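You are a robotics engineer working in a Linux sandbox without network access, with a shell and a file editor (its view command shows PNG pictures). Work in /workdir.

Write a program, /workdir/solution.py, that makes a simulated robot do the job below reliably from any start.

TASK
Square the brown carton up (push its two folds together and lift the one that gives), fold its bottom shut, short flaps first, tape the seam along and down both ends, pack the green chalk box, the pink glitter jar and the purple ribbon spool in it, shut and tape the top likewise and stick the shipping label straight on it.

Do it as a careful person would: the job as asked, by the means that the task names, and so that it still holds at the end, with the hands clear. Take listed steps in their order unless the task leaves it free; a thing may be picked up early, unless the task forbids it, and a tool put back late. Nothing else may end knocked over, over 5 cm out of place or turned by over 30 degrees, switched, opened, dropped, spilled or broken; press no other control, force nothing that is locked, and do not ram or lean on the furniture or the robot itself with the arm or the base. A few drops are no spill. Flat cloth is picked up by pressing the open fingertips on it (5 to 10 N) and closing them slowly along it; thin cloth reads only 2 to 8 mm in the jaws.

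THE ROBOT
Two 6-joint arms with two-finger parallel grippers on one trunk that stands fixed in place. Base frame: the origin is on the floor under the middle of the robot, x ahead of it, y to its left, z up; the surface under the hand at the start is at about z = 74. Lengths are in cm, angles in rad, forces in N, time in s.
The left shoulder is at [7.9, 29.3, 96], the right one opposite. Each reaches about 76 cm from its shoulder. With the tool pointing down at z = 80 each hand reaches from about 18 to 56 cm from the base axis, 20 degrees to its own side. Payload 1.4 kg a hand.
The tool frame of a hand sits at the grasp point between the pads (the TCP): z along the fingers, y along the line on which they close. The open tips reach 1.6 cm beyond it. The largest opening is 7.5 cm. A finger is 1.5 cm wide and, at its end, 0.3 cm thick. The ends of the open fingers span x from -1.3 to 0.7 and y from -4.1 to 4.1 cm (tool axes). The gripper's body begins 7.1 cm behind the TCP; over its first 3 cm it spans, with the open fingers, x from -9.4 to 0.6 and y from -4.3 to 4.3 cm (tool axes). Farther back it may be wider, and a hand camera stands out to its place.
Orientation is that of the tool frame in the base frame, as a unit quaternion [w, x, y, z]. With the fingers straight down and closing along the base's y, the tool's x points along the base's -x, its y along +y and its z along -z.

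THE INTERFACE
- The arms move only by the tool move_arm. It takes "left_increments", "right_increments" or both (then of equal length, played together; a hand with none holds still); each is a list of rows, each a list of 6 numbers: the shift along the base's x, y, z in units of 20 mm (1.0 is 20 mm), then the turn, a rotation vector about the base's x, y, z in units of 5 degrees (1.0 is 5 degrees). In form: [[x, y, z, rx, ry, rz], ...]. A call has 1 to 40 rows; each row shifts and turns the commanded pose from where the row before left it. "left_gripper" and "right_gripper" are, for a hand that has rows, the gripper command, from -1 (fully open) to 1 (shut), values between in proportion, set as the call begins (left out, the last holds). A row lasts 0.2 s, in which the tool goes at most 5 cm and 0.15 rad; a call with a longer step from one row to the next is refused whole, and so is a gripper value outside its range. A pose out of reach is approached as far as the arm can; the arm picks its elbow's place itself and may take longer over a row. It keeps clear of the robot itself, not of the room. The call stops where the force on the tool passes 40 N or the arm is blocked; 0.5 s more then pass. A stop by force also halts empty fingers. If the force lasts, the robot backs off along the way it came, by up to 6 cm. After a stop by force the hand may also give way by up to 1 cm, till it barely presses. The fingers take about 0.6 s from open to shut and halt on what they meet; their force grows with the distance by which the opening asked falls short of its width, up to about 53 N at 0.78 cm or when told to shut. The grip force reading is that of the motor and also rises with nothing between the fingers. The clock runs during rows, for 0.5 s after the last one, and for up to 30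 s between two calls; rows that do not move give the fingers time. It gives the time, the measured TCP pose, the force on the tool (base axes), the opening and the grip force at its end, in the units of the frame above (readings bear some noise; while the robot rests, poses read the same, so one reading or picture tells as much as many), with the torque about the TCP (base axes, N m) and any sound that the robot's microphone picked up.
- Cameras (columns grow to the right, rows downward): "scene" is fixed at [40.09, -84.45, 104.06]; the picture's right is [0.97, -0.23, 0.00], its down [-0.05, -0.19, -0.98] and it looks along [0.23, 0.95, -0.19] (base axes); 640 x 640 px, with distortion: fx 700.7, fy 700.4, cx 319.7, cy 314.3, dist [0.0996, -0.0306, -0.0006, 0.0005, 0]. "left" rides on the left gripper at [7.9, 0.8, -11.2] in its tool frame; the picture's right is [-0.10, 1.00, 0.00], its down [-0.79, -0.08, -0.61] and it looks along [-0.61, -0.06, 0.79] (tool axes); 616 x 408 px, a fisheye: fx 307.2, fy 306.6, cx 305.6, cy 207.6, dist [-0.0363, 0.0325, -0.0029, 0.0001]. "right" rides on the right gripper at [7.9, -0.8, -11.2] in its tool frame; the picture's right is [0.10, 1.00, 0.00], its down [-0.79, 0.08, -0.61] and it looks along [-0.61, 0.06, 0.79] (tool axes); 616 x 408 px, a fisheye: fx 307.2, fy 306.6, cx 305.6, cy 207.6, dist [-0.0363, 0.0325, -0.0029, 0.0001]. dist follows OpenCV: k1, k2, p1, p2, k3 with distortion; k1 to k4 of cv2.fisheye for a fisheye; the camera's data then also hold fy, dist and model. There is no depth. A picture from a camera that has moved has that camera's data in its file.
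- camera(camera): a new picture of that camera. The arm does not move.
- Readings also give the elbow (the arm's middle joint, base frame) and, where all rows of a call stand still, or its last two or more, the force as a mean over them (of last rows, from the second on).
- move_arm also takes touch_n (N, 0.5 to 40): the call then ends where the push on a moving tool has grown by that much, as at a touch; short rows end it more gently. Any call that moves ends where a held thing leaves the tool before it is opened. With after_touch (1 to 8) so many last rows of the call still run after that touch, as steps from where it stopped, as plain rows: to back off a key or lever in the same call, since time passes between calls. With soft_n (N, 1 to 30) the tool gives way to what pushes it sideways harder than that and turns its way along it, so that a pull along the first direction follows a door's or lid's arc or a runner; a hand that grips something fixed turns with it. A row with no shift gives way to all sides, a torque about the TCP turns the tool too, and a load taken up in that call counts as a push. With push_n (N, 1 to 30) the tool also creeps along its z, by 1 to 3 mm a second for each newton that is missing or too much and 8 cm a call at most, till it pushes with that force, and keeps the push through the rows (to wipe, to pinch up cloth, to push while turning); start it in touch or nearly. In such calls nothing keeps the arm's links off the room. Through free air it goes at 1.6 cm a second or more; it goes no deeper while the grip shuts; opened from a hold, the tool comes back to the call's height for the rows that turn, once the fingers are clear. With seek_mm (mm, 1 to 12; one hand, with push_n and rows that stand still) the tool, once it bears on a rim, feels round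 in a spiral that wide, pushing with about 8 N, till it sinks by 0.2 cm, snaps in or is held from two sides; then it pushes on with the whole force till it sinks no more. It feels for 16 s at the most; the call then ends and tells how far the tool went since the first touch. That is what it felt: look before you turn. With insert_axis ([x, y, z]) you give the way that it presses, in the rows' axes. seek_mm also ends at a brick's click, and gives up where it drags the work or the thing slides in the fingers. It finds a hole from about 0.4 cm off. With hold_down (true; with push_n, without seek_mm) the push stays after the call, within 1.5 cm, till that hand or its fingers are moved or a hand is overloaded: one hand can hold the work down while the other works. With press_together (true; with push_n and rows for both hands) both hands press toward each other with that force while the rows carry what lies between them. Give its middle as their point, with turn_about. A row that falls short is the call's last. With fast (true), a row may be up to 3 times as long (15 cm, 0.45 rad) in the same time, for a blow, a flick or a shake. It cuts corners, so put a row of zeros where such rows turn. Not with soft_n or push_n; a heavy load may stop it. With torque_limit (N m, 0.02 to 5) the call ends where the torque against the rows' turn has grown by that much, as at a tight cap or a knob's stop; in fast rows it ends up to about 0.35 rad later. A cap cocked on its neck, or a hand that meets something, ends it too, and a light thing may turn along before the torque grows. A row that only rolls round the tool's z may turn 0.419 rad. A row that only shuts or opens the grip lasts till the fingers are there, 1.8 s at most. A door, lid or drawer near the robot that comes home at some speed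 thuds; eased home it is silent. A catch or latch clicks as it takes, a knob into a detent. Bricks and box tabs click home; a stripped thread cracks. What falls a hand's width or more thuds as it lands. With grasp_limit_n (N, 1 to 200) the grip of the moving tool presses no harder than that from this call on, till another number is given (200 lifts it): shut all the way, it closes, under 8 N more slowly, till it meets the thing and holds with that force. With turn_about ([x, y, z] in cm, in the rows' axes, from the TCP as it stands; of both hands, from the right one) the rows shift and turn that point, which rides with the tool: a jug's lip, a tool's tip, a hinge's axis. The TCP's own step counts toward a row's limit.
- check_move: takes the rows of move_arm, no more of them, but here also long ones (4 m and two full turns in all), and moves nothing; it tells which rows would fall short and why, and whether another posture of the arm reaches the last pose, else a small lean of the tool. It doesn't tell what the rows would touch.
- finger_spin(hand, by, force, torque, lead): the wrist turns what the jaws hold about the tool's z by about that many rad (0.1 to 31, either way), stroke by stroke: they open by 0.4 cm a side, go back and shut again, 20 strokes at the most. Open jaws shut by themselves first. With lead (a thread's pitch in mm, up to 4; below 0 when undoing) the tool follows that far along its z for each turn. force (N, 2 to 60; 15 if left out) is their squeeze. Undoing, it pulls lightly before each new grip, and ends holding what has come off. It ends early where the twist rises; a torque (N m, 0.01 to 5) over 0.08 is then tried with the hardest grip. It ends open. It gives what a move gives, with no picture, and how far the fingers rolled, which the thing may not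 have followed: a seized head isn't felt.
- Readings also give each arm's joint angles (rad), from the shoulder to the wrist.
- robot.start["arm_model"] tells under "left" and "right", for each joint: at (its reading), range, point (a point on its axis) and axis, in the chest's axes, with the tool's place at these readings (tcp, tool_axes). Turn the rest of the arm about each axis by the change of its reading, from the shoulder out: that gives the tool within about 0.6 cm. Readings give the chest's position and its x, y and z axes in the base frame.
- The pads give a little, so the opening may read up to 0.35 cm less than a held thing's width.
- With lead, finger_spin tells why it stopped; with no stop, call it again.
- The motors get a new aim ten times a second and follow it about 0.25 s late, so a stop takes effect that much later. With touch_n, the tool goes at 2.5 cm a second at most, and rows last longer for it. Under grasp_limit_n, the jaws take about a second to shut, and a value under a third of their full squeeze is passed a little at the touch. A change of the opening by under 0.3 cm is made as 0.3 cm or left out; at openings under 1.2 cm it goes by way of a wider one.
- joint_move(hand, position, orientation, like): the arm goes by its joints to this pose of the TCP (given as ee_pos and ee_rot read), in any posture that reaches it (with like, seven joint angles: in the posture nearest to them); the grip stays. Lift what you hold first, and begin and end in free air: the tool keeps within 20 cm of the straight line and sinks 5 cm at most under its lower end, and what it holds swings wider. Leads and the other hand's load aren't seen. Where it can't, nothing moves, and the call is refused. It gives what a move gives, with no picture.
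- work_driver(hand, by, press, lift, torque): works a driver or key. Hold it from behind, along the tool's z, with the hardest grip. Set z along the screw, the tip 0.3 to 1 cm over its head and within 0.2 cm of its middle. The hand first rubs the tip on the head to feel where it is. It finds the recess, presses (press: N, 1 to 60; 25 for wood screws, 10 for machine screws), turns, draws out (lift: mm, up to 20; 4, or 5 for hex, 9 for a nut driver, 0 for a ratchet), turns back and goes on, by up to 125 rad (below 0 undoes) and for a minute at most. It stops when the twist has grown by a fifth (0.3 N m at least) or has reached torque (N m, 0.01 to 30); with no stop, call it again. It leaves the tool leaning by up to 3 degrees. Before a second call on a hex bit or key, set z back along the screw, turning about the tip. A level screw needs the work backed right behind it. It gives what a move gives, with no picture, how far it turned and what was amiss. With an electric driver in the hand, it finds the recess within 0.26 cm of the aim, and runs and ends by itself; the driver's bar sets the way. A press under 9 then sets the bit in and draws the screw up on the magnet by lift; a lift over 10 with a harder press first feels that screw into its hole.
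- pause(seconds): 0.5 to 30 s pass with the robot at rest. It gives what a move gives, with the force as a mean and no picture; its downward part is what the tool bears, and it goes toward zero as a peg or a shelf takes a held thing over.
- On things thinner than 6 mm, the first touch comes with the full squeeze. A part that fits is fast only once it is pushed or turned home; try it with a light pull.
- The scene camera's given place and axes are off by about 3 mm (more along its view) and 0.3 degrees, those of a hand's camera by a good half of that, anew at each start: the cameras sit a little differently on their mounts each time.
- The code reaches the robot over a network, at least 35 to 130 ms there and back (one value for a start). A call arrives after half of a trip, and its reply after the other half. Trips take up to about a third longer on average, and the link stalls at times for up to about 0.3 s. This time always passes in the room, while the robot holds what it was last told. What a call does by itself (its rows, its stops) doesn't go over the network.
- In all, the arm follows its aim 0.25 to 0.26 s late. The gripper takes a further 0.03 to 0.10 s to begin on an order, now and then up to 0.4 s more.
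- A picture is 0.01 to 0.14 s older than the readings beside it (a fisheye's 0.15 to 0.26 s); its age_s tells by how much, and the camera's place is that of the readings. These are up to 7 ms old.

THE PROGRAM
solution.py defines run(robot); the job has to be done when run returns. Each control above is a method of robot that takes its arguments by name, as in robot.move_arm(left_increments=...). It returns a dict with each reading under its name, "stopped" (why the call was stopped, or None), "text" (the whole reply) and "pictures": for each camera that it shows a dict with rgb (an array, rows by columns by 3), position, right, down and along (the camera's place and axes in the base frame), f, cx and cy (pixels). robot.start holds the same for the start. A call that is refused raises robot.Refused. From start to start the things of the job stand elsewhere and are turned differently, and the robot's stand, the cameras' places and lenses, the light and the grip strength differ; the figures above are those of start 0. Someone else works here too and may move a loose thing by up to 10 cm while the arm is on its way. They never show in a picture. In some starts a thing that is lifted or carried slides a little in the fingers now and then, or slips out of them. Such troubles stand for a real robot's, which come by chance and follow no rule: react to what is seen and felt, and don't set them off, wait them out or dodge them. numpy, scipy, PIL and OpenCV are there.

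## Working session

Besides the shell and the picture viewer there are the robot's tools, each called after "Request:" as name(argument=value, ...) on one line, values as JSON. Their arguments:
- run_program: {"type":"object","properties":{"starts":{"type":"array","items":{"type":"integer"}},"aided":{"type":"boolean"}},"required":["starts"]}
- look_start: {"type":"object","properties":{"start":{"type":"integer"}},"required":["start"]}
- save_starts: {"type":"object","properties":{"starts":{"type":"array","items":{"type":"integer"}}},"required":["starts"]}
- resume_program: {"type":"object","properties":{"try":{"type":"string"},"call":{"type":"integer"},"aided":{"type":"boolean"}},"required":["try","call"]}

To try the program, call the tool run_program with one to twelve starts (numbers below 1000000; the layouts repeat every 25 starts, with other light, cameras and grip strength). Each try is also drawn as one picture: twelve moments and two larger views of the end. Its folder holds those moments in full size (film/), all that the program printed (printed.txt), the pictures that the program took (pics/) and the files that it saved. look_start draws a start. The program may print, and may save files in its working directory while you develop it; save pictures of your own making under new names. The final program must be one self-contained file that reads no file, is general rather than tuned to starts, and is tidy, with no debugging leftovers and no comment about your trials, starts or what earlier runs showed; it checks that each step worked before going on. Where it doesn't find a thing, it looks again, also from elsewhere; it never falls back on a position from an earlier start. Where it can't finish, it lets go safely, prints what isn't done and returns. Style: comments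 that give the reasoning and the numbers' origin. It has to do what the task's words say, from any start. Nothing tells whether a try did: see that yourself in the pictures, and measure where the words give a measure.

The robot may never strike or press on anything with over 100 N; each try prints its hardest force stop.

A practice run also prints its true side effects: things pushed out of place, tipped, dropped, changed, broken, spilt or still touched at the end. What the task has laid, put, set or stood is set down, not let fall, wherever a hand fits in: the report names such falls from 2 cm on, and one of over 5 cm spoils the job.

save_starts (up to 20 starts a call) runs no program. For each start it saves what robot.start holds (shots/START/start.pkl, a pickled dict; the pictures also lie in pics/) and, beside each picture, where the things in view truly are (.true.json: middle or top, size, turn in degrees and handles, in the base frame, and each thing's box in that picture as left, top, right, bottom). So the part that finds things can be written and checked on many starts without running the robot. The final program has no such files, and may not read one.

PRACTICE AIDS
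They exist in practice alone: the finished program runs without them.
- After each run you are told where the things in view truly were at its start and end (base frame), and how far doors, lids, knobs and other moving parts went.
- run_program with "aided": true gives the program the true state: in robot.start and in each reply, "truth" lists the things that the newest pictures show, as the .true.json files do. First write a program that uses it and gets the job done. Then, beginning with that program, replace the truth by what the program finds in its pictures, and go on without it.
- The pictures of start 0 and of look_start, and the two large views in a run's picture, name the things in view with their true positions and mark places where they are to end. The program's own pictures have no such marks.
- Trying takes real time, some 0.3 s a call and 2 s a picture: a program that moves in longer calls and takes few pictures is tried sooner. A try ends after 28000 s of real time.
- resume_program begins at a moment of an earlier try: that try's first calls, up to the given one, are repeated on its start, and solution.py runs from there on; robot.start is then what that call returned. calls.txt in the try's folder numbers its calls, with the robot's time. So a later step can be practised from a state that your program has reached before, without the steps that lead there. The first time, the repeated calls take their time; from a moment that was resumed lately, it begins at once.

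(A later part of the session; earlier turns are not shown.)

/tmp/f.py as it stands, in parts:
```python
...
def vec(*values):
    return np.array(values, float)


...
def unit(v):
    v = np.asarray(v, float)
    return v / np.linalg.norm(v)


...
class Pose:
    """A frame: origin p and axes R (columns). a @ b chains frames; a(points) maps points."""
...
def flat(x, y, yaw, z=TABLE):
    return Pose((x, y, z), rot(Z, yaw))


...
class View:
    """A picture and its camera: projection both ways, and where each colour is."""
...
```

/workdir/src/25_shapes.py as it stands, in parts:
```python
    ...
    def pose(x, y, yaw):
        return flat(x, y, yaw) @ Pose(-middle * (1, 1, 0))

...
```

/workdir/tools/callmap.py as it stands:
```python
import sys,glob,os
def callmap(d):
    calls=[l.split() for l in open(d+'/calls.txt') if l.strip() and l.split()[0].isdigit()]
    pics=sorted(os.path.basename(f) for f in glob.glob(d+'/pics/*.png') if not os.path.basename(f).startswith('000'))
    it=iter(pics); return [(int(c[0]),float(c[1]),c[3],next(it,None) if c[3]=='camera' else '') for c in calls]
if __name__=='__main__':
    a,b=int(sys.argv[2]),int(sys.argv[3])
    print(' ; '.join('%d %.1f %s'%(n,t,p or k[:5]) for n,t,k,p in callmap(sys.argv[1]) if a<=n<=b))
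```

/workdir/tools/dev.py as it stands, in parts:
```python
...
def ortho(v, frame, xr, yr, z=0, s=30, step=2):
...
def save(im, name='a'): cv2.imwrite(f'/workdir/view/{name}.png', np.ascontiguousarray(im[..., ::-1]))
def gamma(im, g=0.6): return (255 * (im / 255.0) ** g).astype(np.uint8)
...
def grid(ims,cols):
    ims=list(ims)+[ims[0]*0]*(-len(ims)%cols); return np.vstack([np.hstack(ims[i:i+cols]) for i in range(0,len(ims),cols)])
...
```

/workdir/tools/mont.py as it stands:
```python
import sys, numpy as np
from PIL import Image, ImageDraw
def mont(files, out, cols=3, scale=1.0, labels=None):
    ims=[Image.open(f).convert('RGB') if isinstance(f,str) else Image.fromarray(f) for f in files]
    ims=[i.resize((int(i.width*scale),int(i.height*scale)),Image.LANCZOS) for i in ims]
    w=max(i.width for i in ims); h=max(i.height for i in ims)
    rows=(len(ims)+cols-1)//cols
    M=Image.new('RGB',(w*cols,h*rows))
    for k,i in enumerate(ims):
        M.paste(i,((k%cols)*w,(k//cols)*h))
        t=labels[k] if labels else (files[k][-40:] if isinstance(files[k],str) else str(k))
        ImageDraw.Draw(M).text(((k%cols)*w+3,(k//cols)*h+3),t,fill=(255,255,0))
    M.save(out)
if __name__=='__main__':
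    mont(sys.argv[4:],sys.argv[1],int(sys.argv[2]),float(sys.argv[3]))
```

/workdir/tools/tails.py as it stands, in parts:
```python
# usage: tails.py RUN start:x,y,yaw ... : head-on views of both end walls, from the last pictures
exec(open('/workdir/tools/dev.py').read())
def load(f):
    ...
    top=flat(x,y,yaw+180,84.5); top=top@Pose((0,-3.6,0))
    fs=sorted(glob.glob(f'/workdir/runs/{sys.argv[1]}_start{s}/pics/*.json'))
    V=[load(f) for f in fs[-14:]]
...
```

```bash
cd /workdir; cat > tools/ends.py <<'E'
# usage: ends.py RUN start:x,y,yaw ... : best head-on views of both end walls AFTER the top is taped, and the top
exec(open('/workdir/tools/dev.py').read())
def load(f):
    pic=json.load(open(f)); pic['rgb']=cv2.imread(f[:-4]+'png')[...,::-1].copy(); return View(pic)
rows=[]; S=166
for a in sys.argv[2:]:
    s,rest=a.split(':'); x,y,yaw=map(float,rest.split(','))
    top=flat(x,y,yaw+180,84.5); top=top@Pose((0,-3.6,0))
    fs=sorted(glob.glob(f'/workdir/runs/{sys.argv[1]}_start{s}/pics/*.json'))[-40:]
    N=[int(os.path.basename(f).split('_')[0]) for f in fs]
    k=max(i for i in range(1,len(N)) if N[i]-N[i-1]>33)   # the long gap is the taping
    V=[load(f) for f in fs[k:]]
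    L=top@Pose((10.35,0,0),np.column_stack([Y,Z,X])); R=top@Pose((-10.35,0,0),np.column_stack([-Y,Z,-X]))
    ims=[]
    for F in (R,L):
        def score(v):
            im=ortho(v,F,(-5,5),(-9,-1),s=3,step=0).astype(float); card=((im[...,0]>1.2*im[...,2]+4)&(im[...,0]>35)).mean()
            p=F(vec(0,-5,0)); return min(card,0.8)*(unit(v.pose.p-p)@F.R[:,2])/np.linalg.norm(v.pose.p-p)**0.5*((p-v.pose.p)@v.pose.R[:,2]>0)
        ims.append(gamma(ortho(max(V,key=score),F,(-10,10),(-15,5),s=S/20,step=0)[:S,:S],0.8))
    def score(v):
        im=ortho(v,top,(-4,4),(1.5,5.5),s=3,step=0).astype(float); p=top.p
        return (im.min(2)>120).mean()*unit(v.pose.p-p)[2]*((p-v.pose.p)@v.pose.R[:,2]>0)+0.02*V.index(v)*((im.min(2)>120).mean()>0.3)
    ims.append(gamma(ortho(max(V,key=score),top,(-13,13),(-13,13),s=S/26,step=0)[:S,:S],0.8))
    cv2.putText(ims[0],s,(3,15),0,0.6,(255,255,0),2); rows+=[cv2.resize(i,(S,S)) for i in ims]
save(grid(rows,9))
E
rm -f view/a.png; python3 tools/ends.py 146 262:48.3,-19.3,-41 263:48.7,-17.7,-45 264:46.0,-20.3,-48 265:48.2,-16.2,-45 266:49.0,-17.3,-48 268:49.3,-18.5,-46 269:48.6,-18.5,-46 270:45.9,-17.8,-47 271:49.2,-20.9,-45 272:47.8,-18.5,-44 273:48.8,-17.5,-41
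```

```text
(no output)
```

View /workdir/view/a.png

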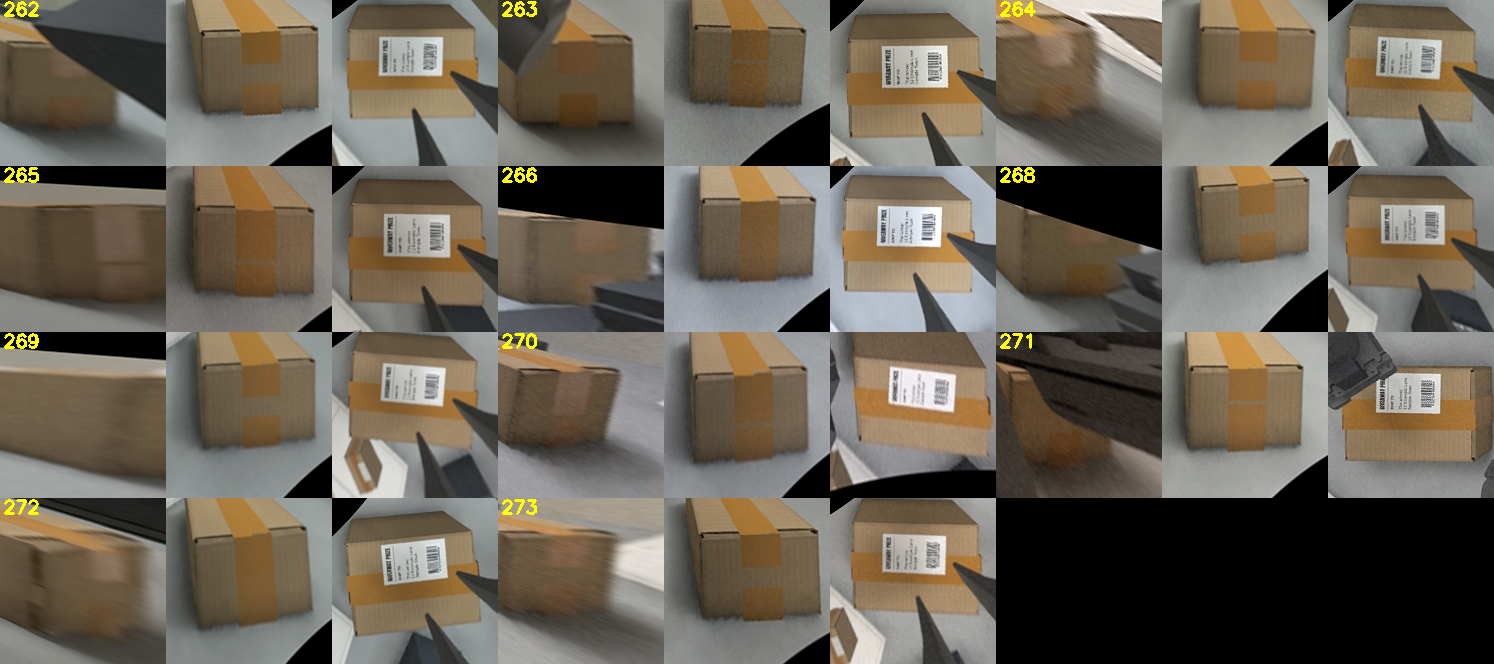

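```bash
cd /workdir
cat runs/142_start227/printed.txt | cut -c1-200; ls runs/142_start227/film; python3 tools/callmap.py runs/142_start227 300 400 | tr ';' '\n' | grep png | tr '\n' ';' | cut -c1-1500
```

```text
Could not pack it: row 13 (row 13: joint 4 at its end (1 is at the shoulder); short by 2.2 cm and 0.017 rad)
Could not tape its top: the gun has slid in the fingers
Could not tape its top: the gun is not to be found
Could not tape its top: the gun is not to be found
Could not tape its top: the gun is not to be found
Could not put the gun back: the gun is not to be found
Could not put the gun back: the gun is not to be found
Could not put the gun back: the gun is not to be found
Could not put the gun back: the gun is not to be found
Not done: tape its top, stick the label on, put the gun back
00_0s.png
01_135s.png
02_244s.png
03_479s.png
04_729s.png
05_838s.png
06_1001s.png
07_1100s.png
08_1166s.png
09_1305s.png
10_1454s.png
11_1733s.png
 324 691.9 354_left.png ; 326 695.9 356_right.png ; 327 696.0 357_scene.png ; 330 704.5 360_scene.png ; 338 726.2 368_left.png ; 340 729.2 370_right.png ; 341 729.4 371_scene.png ; 344 739.7 374_scene.png ; 352 757.5 382_left.png ; 354 761.5 384_right.png ; 355 761.6 385_scene.png ; 358 776.8 388_scene.png ; 365 790.6 395_left.png ; 367 793.1 397_right.png ; 368 793.3 398_scene.png ; 371 805.0 401_left.png ; 379 815.9 409_left.png ; 381 818.2 411_left.png ; 383 820.3 413_left.png ; 389 826.8 419_left.png ; 394 837.8 425_scene.png ;
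```

```bash
cd /workdir; python3 tools/callmap.py runs/142_start227 530 600 | cut -c1-1700
```

```text
530 1108.8 562_scene.png ; 531 1110.6 move_ ; 532 1112.0 move_ ; 533 1113.0 move_ ; 534 1117.7 move_ ; 535 1120.9 pause ; 536 1122.9 move_ ; 537 1124.4 move_ ; 538 1126.0 move_ ; 539 1128.8 move_ ; 540 1129.0 572_left.png ; 541 1132.1 move_ ; 542 1132.4 574_right.png ; 543 1132.5 575_scene.png ; 544 1138.5 move_ ; 545 1141.9 move_ ; 546 1142.0 578_scene.png ; 547 1144.1 move_ ; 548 1145.7 move_ ; 549 1146.8 move_ ; 550 1151.5 move_ ; 551 1154.6 pause ; 552 1156.6 move_ ; 553 1158.3 move_ ; 554 1159.9 move_ ; 555 1162.6 move_ ; 556 1162.7 588_left.png ; 557 1165.7 move_ ; 558 1165.9 590_right.png ; 559 1166.0 591_scene.png ; 560 1172.4 move_ ; 561 1175.5 move_ ; 562 1175.7 594_right.png ; 563 1177.8 move_ ; 564 1178.0 596_right.png ; 565 1184.7 move_ ; 566 1184.9 598_right.png ; 567 1186.2 move_ ; 568 1187.2 move_ ; 569 1188.3 move_ ; 570 1189.4 move_ ; 571 1191.4 move_ ; 572 1191.6 604_right.png ; 573 1193.3 move_ ; 574 1195.4 move_ ; 575 1204.2 move_ ; 576 1205.0 move_ ; 577 1205.1 609_right.png ; 578 1206.2 move_ ; 579 1212.6 move_ ; 580 1213.6 move_ ; 581 1217.8 move_ ; 582 1223.0 move_ ; 583 1224.3 move_ ; 584 1224.4 616_left.png ; 585 1228.1 move_ ; 586 1228.2 619_right.png ; 587 1228.4 620_scene.png ; 588 1234.4 move_ ; 589 1237.3 move_ ; 590 1237.5 623_right.png ; 591 1239.6 move_ ; 592 1239.8 625_right.png ; 593 1243.1 move_ ; 594 1243.2 627_right.png ; 595 1247.0 move_ ; 596 1247.2 629_right.png ; 597 1251.1 move_ ; 598 1255.8 move_ ; 599 1255.9 632_left.png ; 600 1258.4 move_
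```

```bash
cd /workdir; rm -f view/a.png; P=runs/142_start227/pics; python3 tools/mont.py view/a.png 3 0.8 $P/609_right.png $P/620_scene.png $P/623_right.png $P/625_right.png $P/627_right.png $P/629_right.png; sed -n '/^def measure_grip/,/^def tape_seam/p' src/60_tape.py | grep -v "# DEV"
```

```text
def measure_grip(rig):
    """How the gun truly sits in the working grip, from the rims of its roll and core in the hand's camera."""
    def grip(dx, dy, dz, pitch):
        return WORK_GRIP.turned(rot(Y, pitch), WORK_GRIP.p) + (dx, dy, dz)

    def misses(numbers):
        return ((view.project((tool @ grip(*numbers).inv())(points)) - pixels) * normals).sum(1)

    view, tool, ring, numbers = rig.look("right"), rig.where("right"), circle(1, 0, 90), np.zeros(4)
    warmth = view.chroma[..., 0] - view.chroma[..., 1]
    for reach in (35, 15, 7, 4):
        gun, found = tool @ grip(*numbers).inv(), []
        # Glare may bleach the roll, so its blue core leads.
        for radius, channel in [(3.75, -warmth)] + [(5.5, warmth)] * (reach < 10):
            rim = radius * ring + ROLL
            pixels, normals, sharp = view.edges(channel, gun(rim), ring @ gun.R.T, np.cross(Z, ring) @ gun.R.T,
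                                                reach, 0.1)
            found.append((rim[sharp], pixels[sharp], normals[sharp]))
        points, pixels, normals = map(np.concatenate, zip(*found))
        if len(points) < 15:
            raise Trouble("the gun is not in the hand as it should be")
        numbers = least_squares(lambda numbers: np.r_[misses(numbers), reach * numbers * (0, 1, 1, 0.03)],
                                numbers, loss="soft_l1").x
    numbers[1:] -= (numbers[1], 0, 1.2)  # what a gun that sits true reads, by the dark seam round its core
    burden(rig, grip(*numbers))
    if np.linalg.norm(numbers[:3]) > 1.8 or not -13 < numbers[3] < 6:  # the wrist has room to make so much good
        raise Trouble("the gun has slid in the fingers")
    return grip(*numbers)


def gun_tool(x, z, lean, grip=WORK_GRIP):
    """The tool, in the carton's top frame, with the roller at (x, z) and the handle leaning lean
    degrees the way it goes."""
    along, toward_blade = vec(-sind(lean), 0, -cosd(lean)), vec(-cosd(lean), 0, sind(lean))
    roller = Pose((x, 0, z), np.column_stack([along, toward_blade, np.cross(along, toward_blade)]))
    return roller @ Pose(-MIDPLANE * Z) @ grip


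AT_WALL = HALF[0] + ROLLER
TAIL = -4.1  # where the strip ends on each end wall: short of the other seam's strip
# The left hand on the far flap, low beside the gun's way and rolled so that its camera passes over the feeder.
# The first of these bends the wrist least; the others stretch the arm ever less.
BRACES = [tip_at(vec(6, -5.6, 0), aslant(bearing, 64) @ rot(Z, -55), EDGE) for bearing in range(-51, -35, 3)]


def tape_seam(rig, carton):
```

View /workdir/view/a.png

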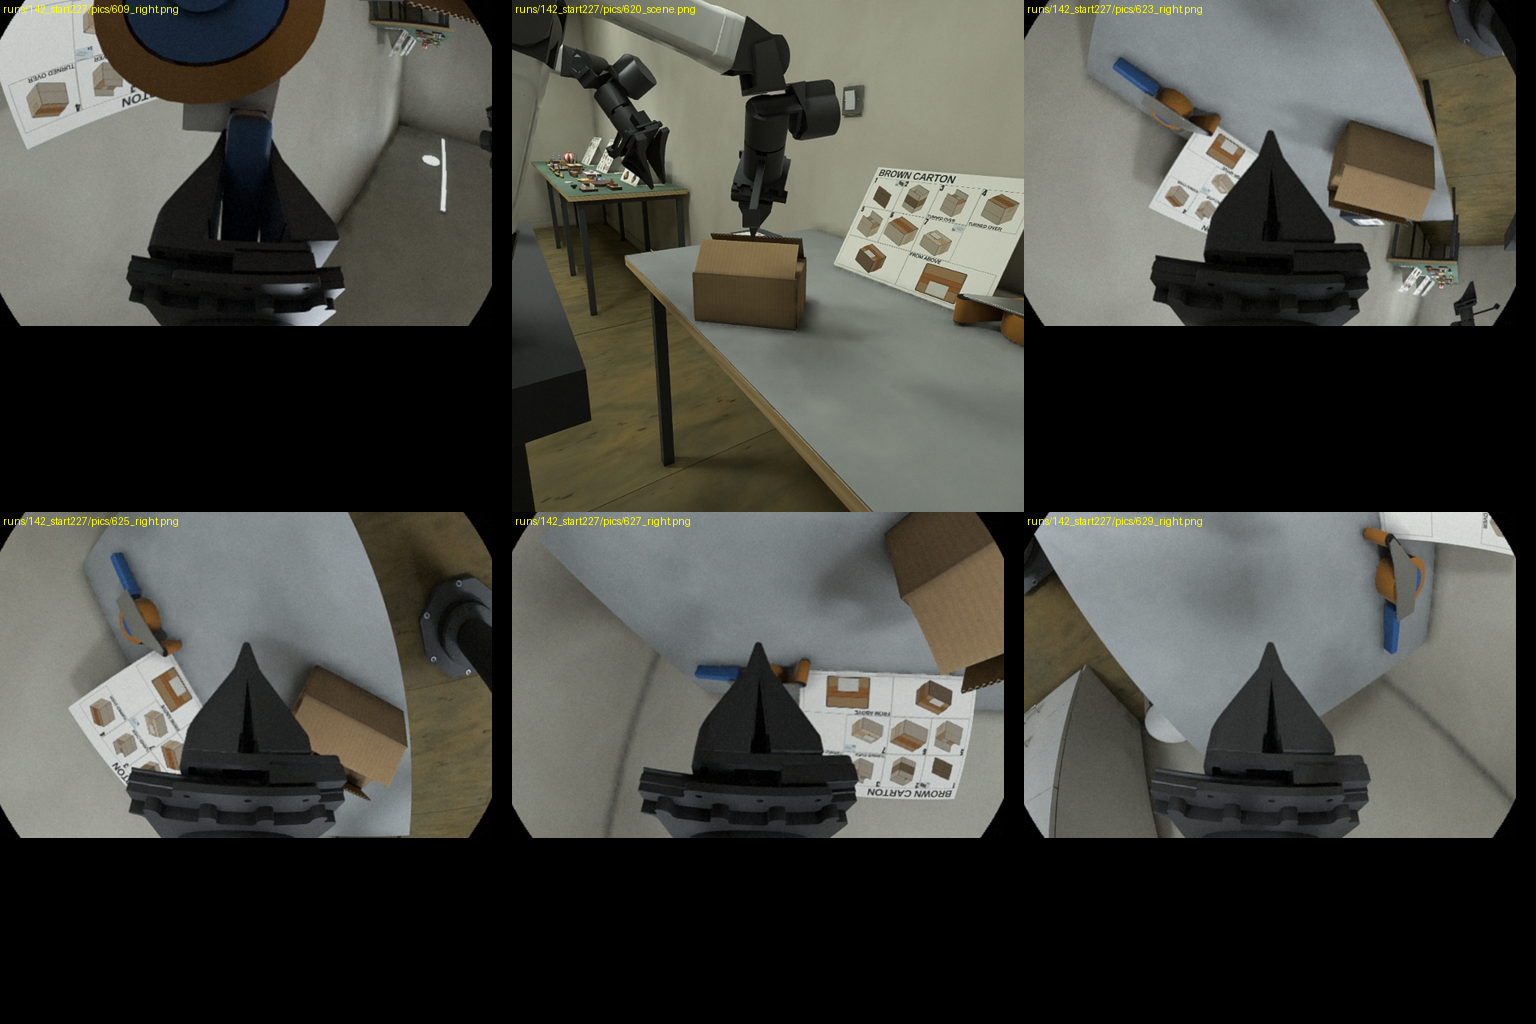

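```bash
cd /workdir; ./final.py; cp solution.py final_148.py; diff final_145.py final_148.py
```

```text
undefined set()
unused set()
attrs never read set()
2846 lines; 0 over 120
215a216,221
> def strain(side, pose, push):
>     """The most (rad) that one of the first four joints yields to a push with the fingertips.
>     From some 0.15 rad on, the robot may take the arm for blocked."""
>     return np.abs(torques(side, inverse(side, pose)[0], push, TIP) / STIFFNESS)[:4].max()
> 
> 
1969c1975,1977
<         slide(rig, grips, way, 4 * unit(way[-1].p - gun.p) - 7 * Z)  # the pull keeps the soft wrist from giving way
---
>         push = 4 * unit(way[-1].p - gun.p) - 7 * Z  # the pull keeps the soft wrist from giving way
>         give = max(strain("right", pose @ grips["right"], push) for pose in way)
>         slide(rig, grips, way, push * min(1, 0.12 / give))
2538,2541c2546
<             # The robot may take an arm for blocked once a joint yields by some 0.2 rad.
<             strain = max(np.abs(torques(side, inverse(side, pose)[0], 16 * place.R[:, 0], TIP) / STIFFNESS)[:4].max()
<                          for side, pose, _ in tools[::5])
<             score -= 5 * max(0, strain - 0.14)
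---
>             score -= 5 * max(0, *(strain(side, pose, 16 * place.R[:, 0]) - 0.14 for side, pose, _ in tools[::5]))
```

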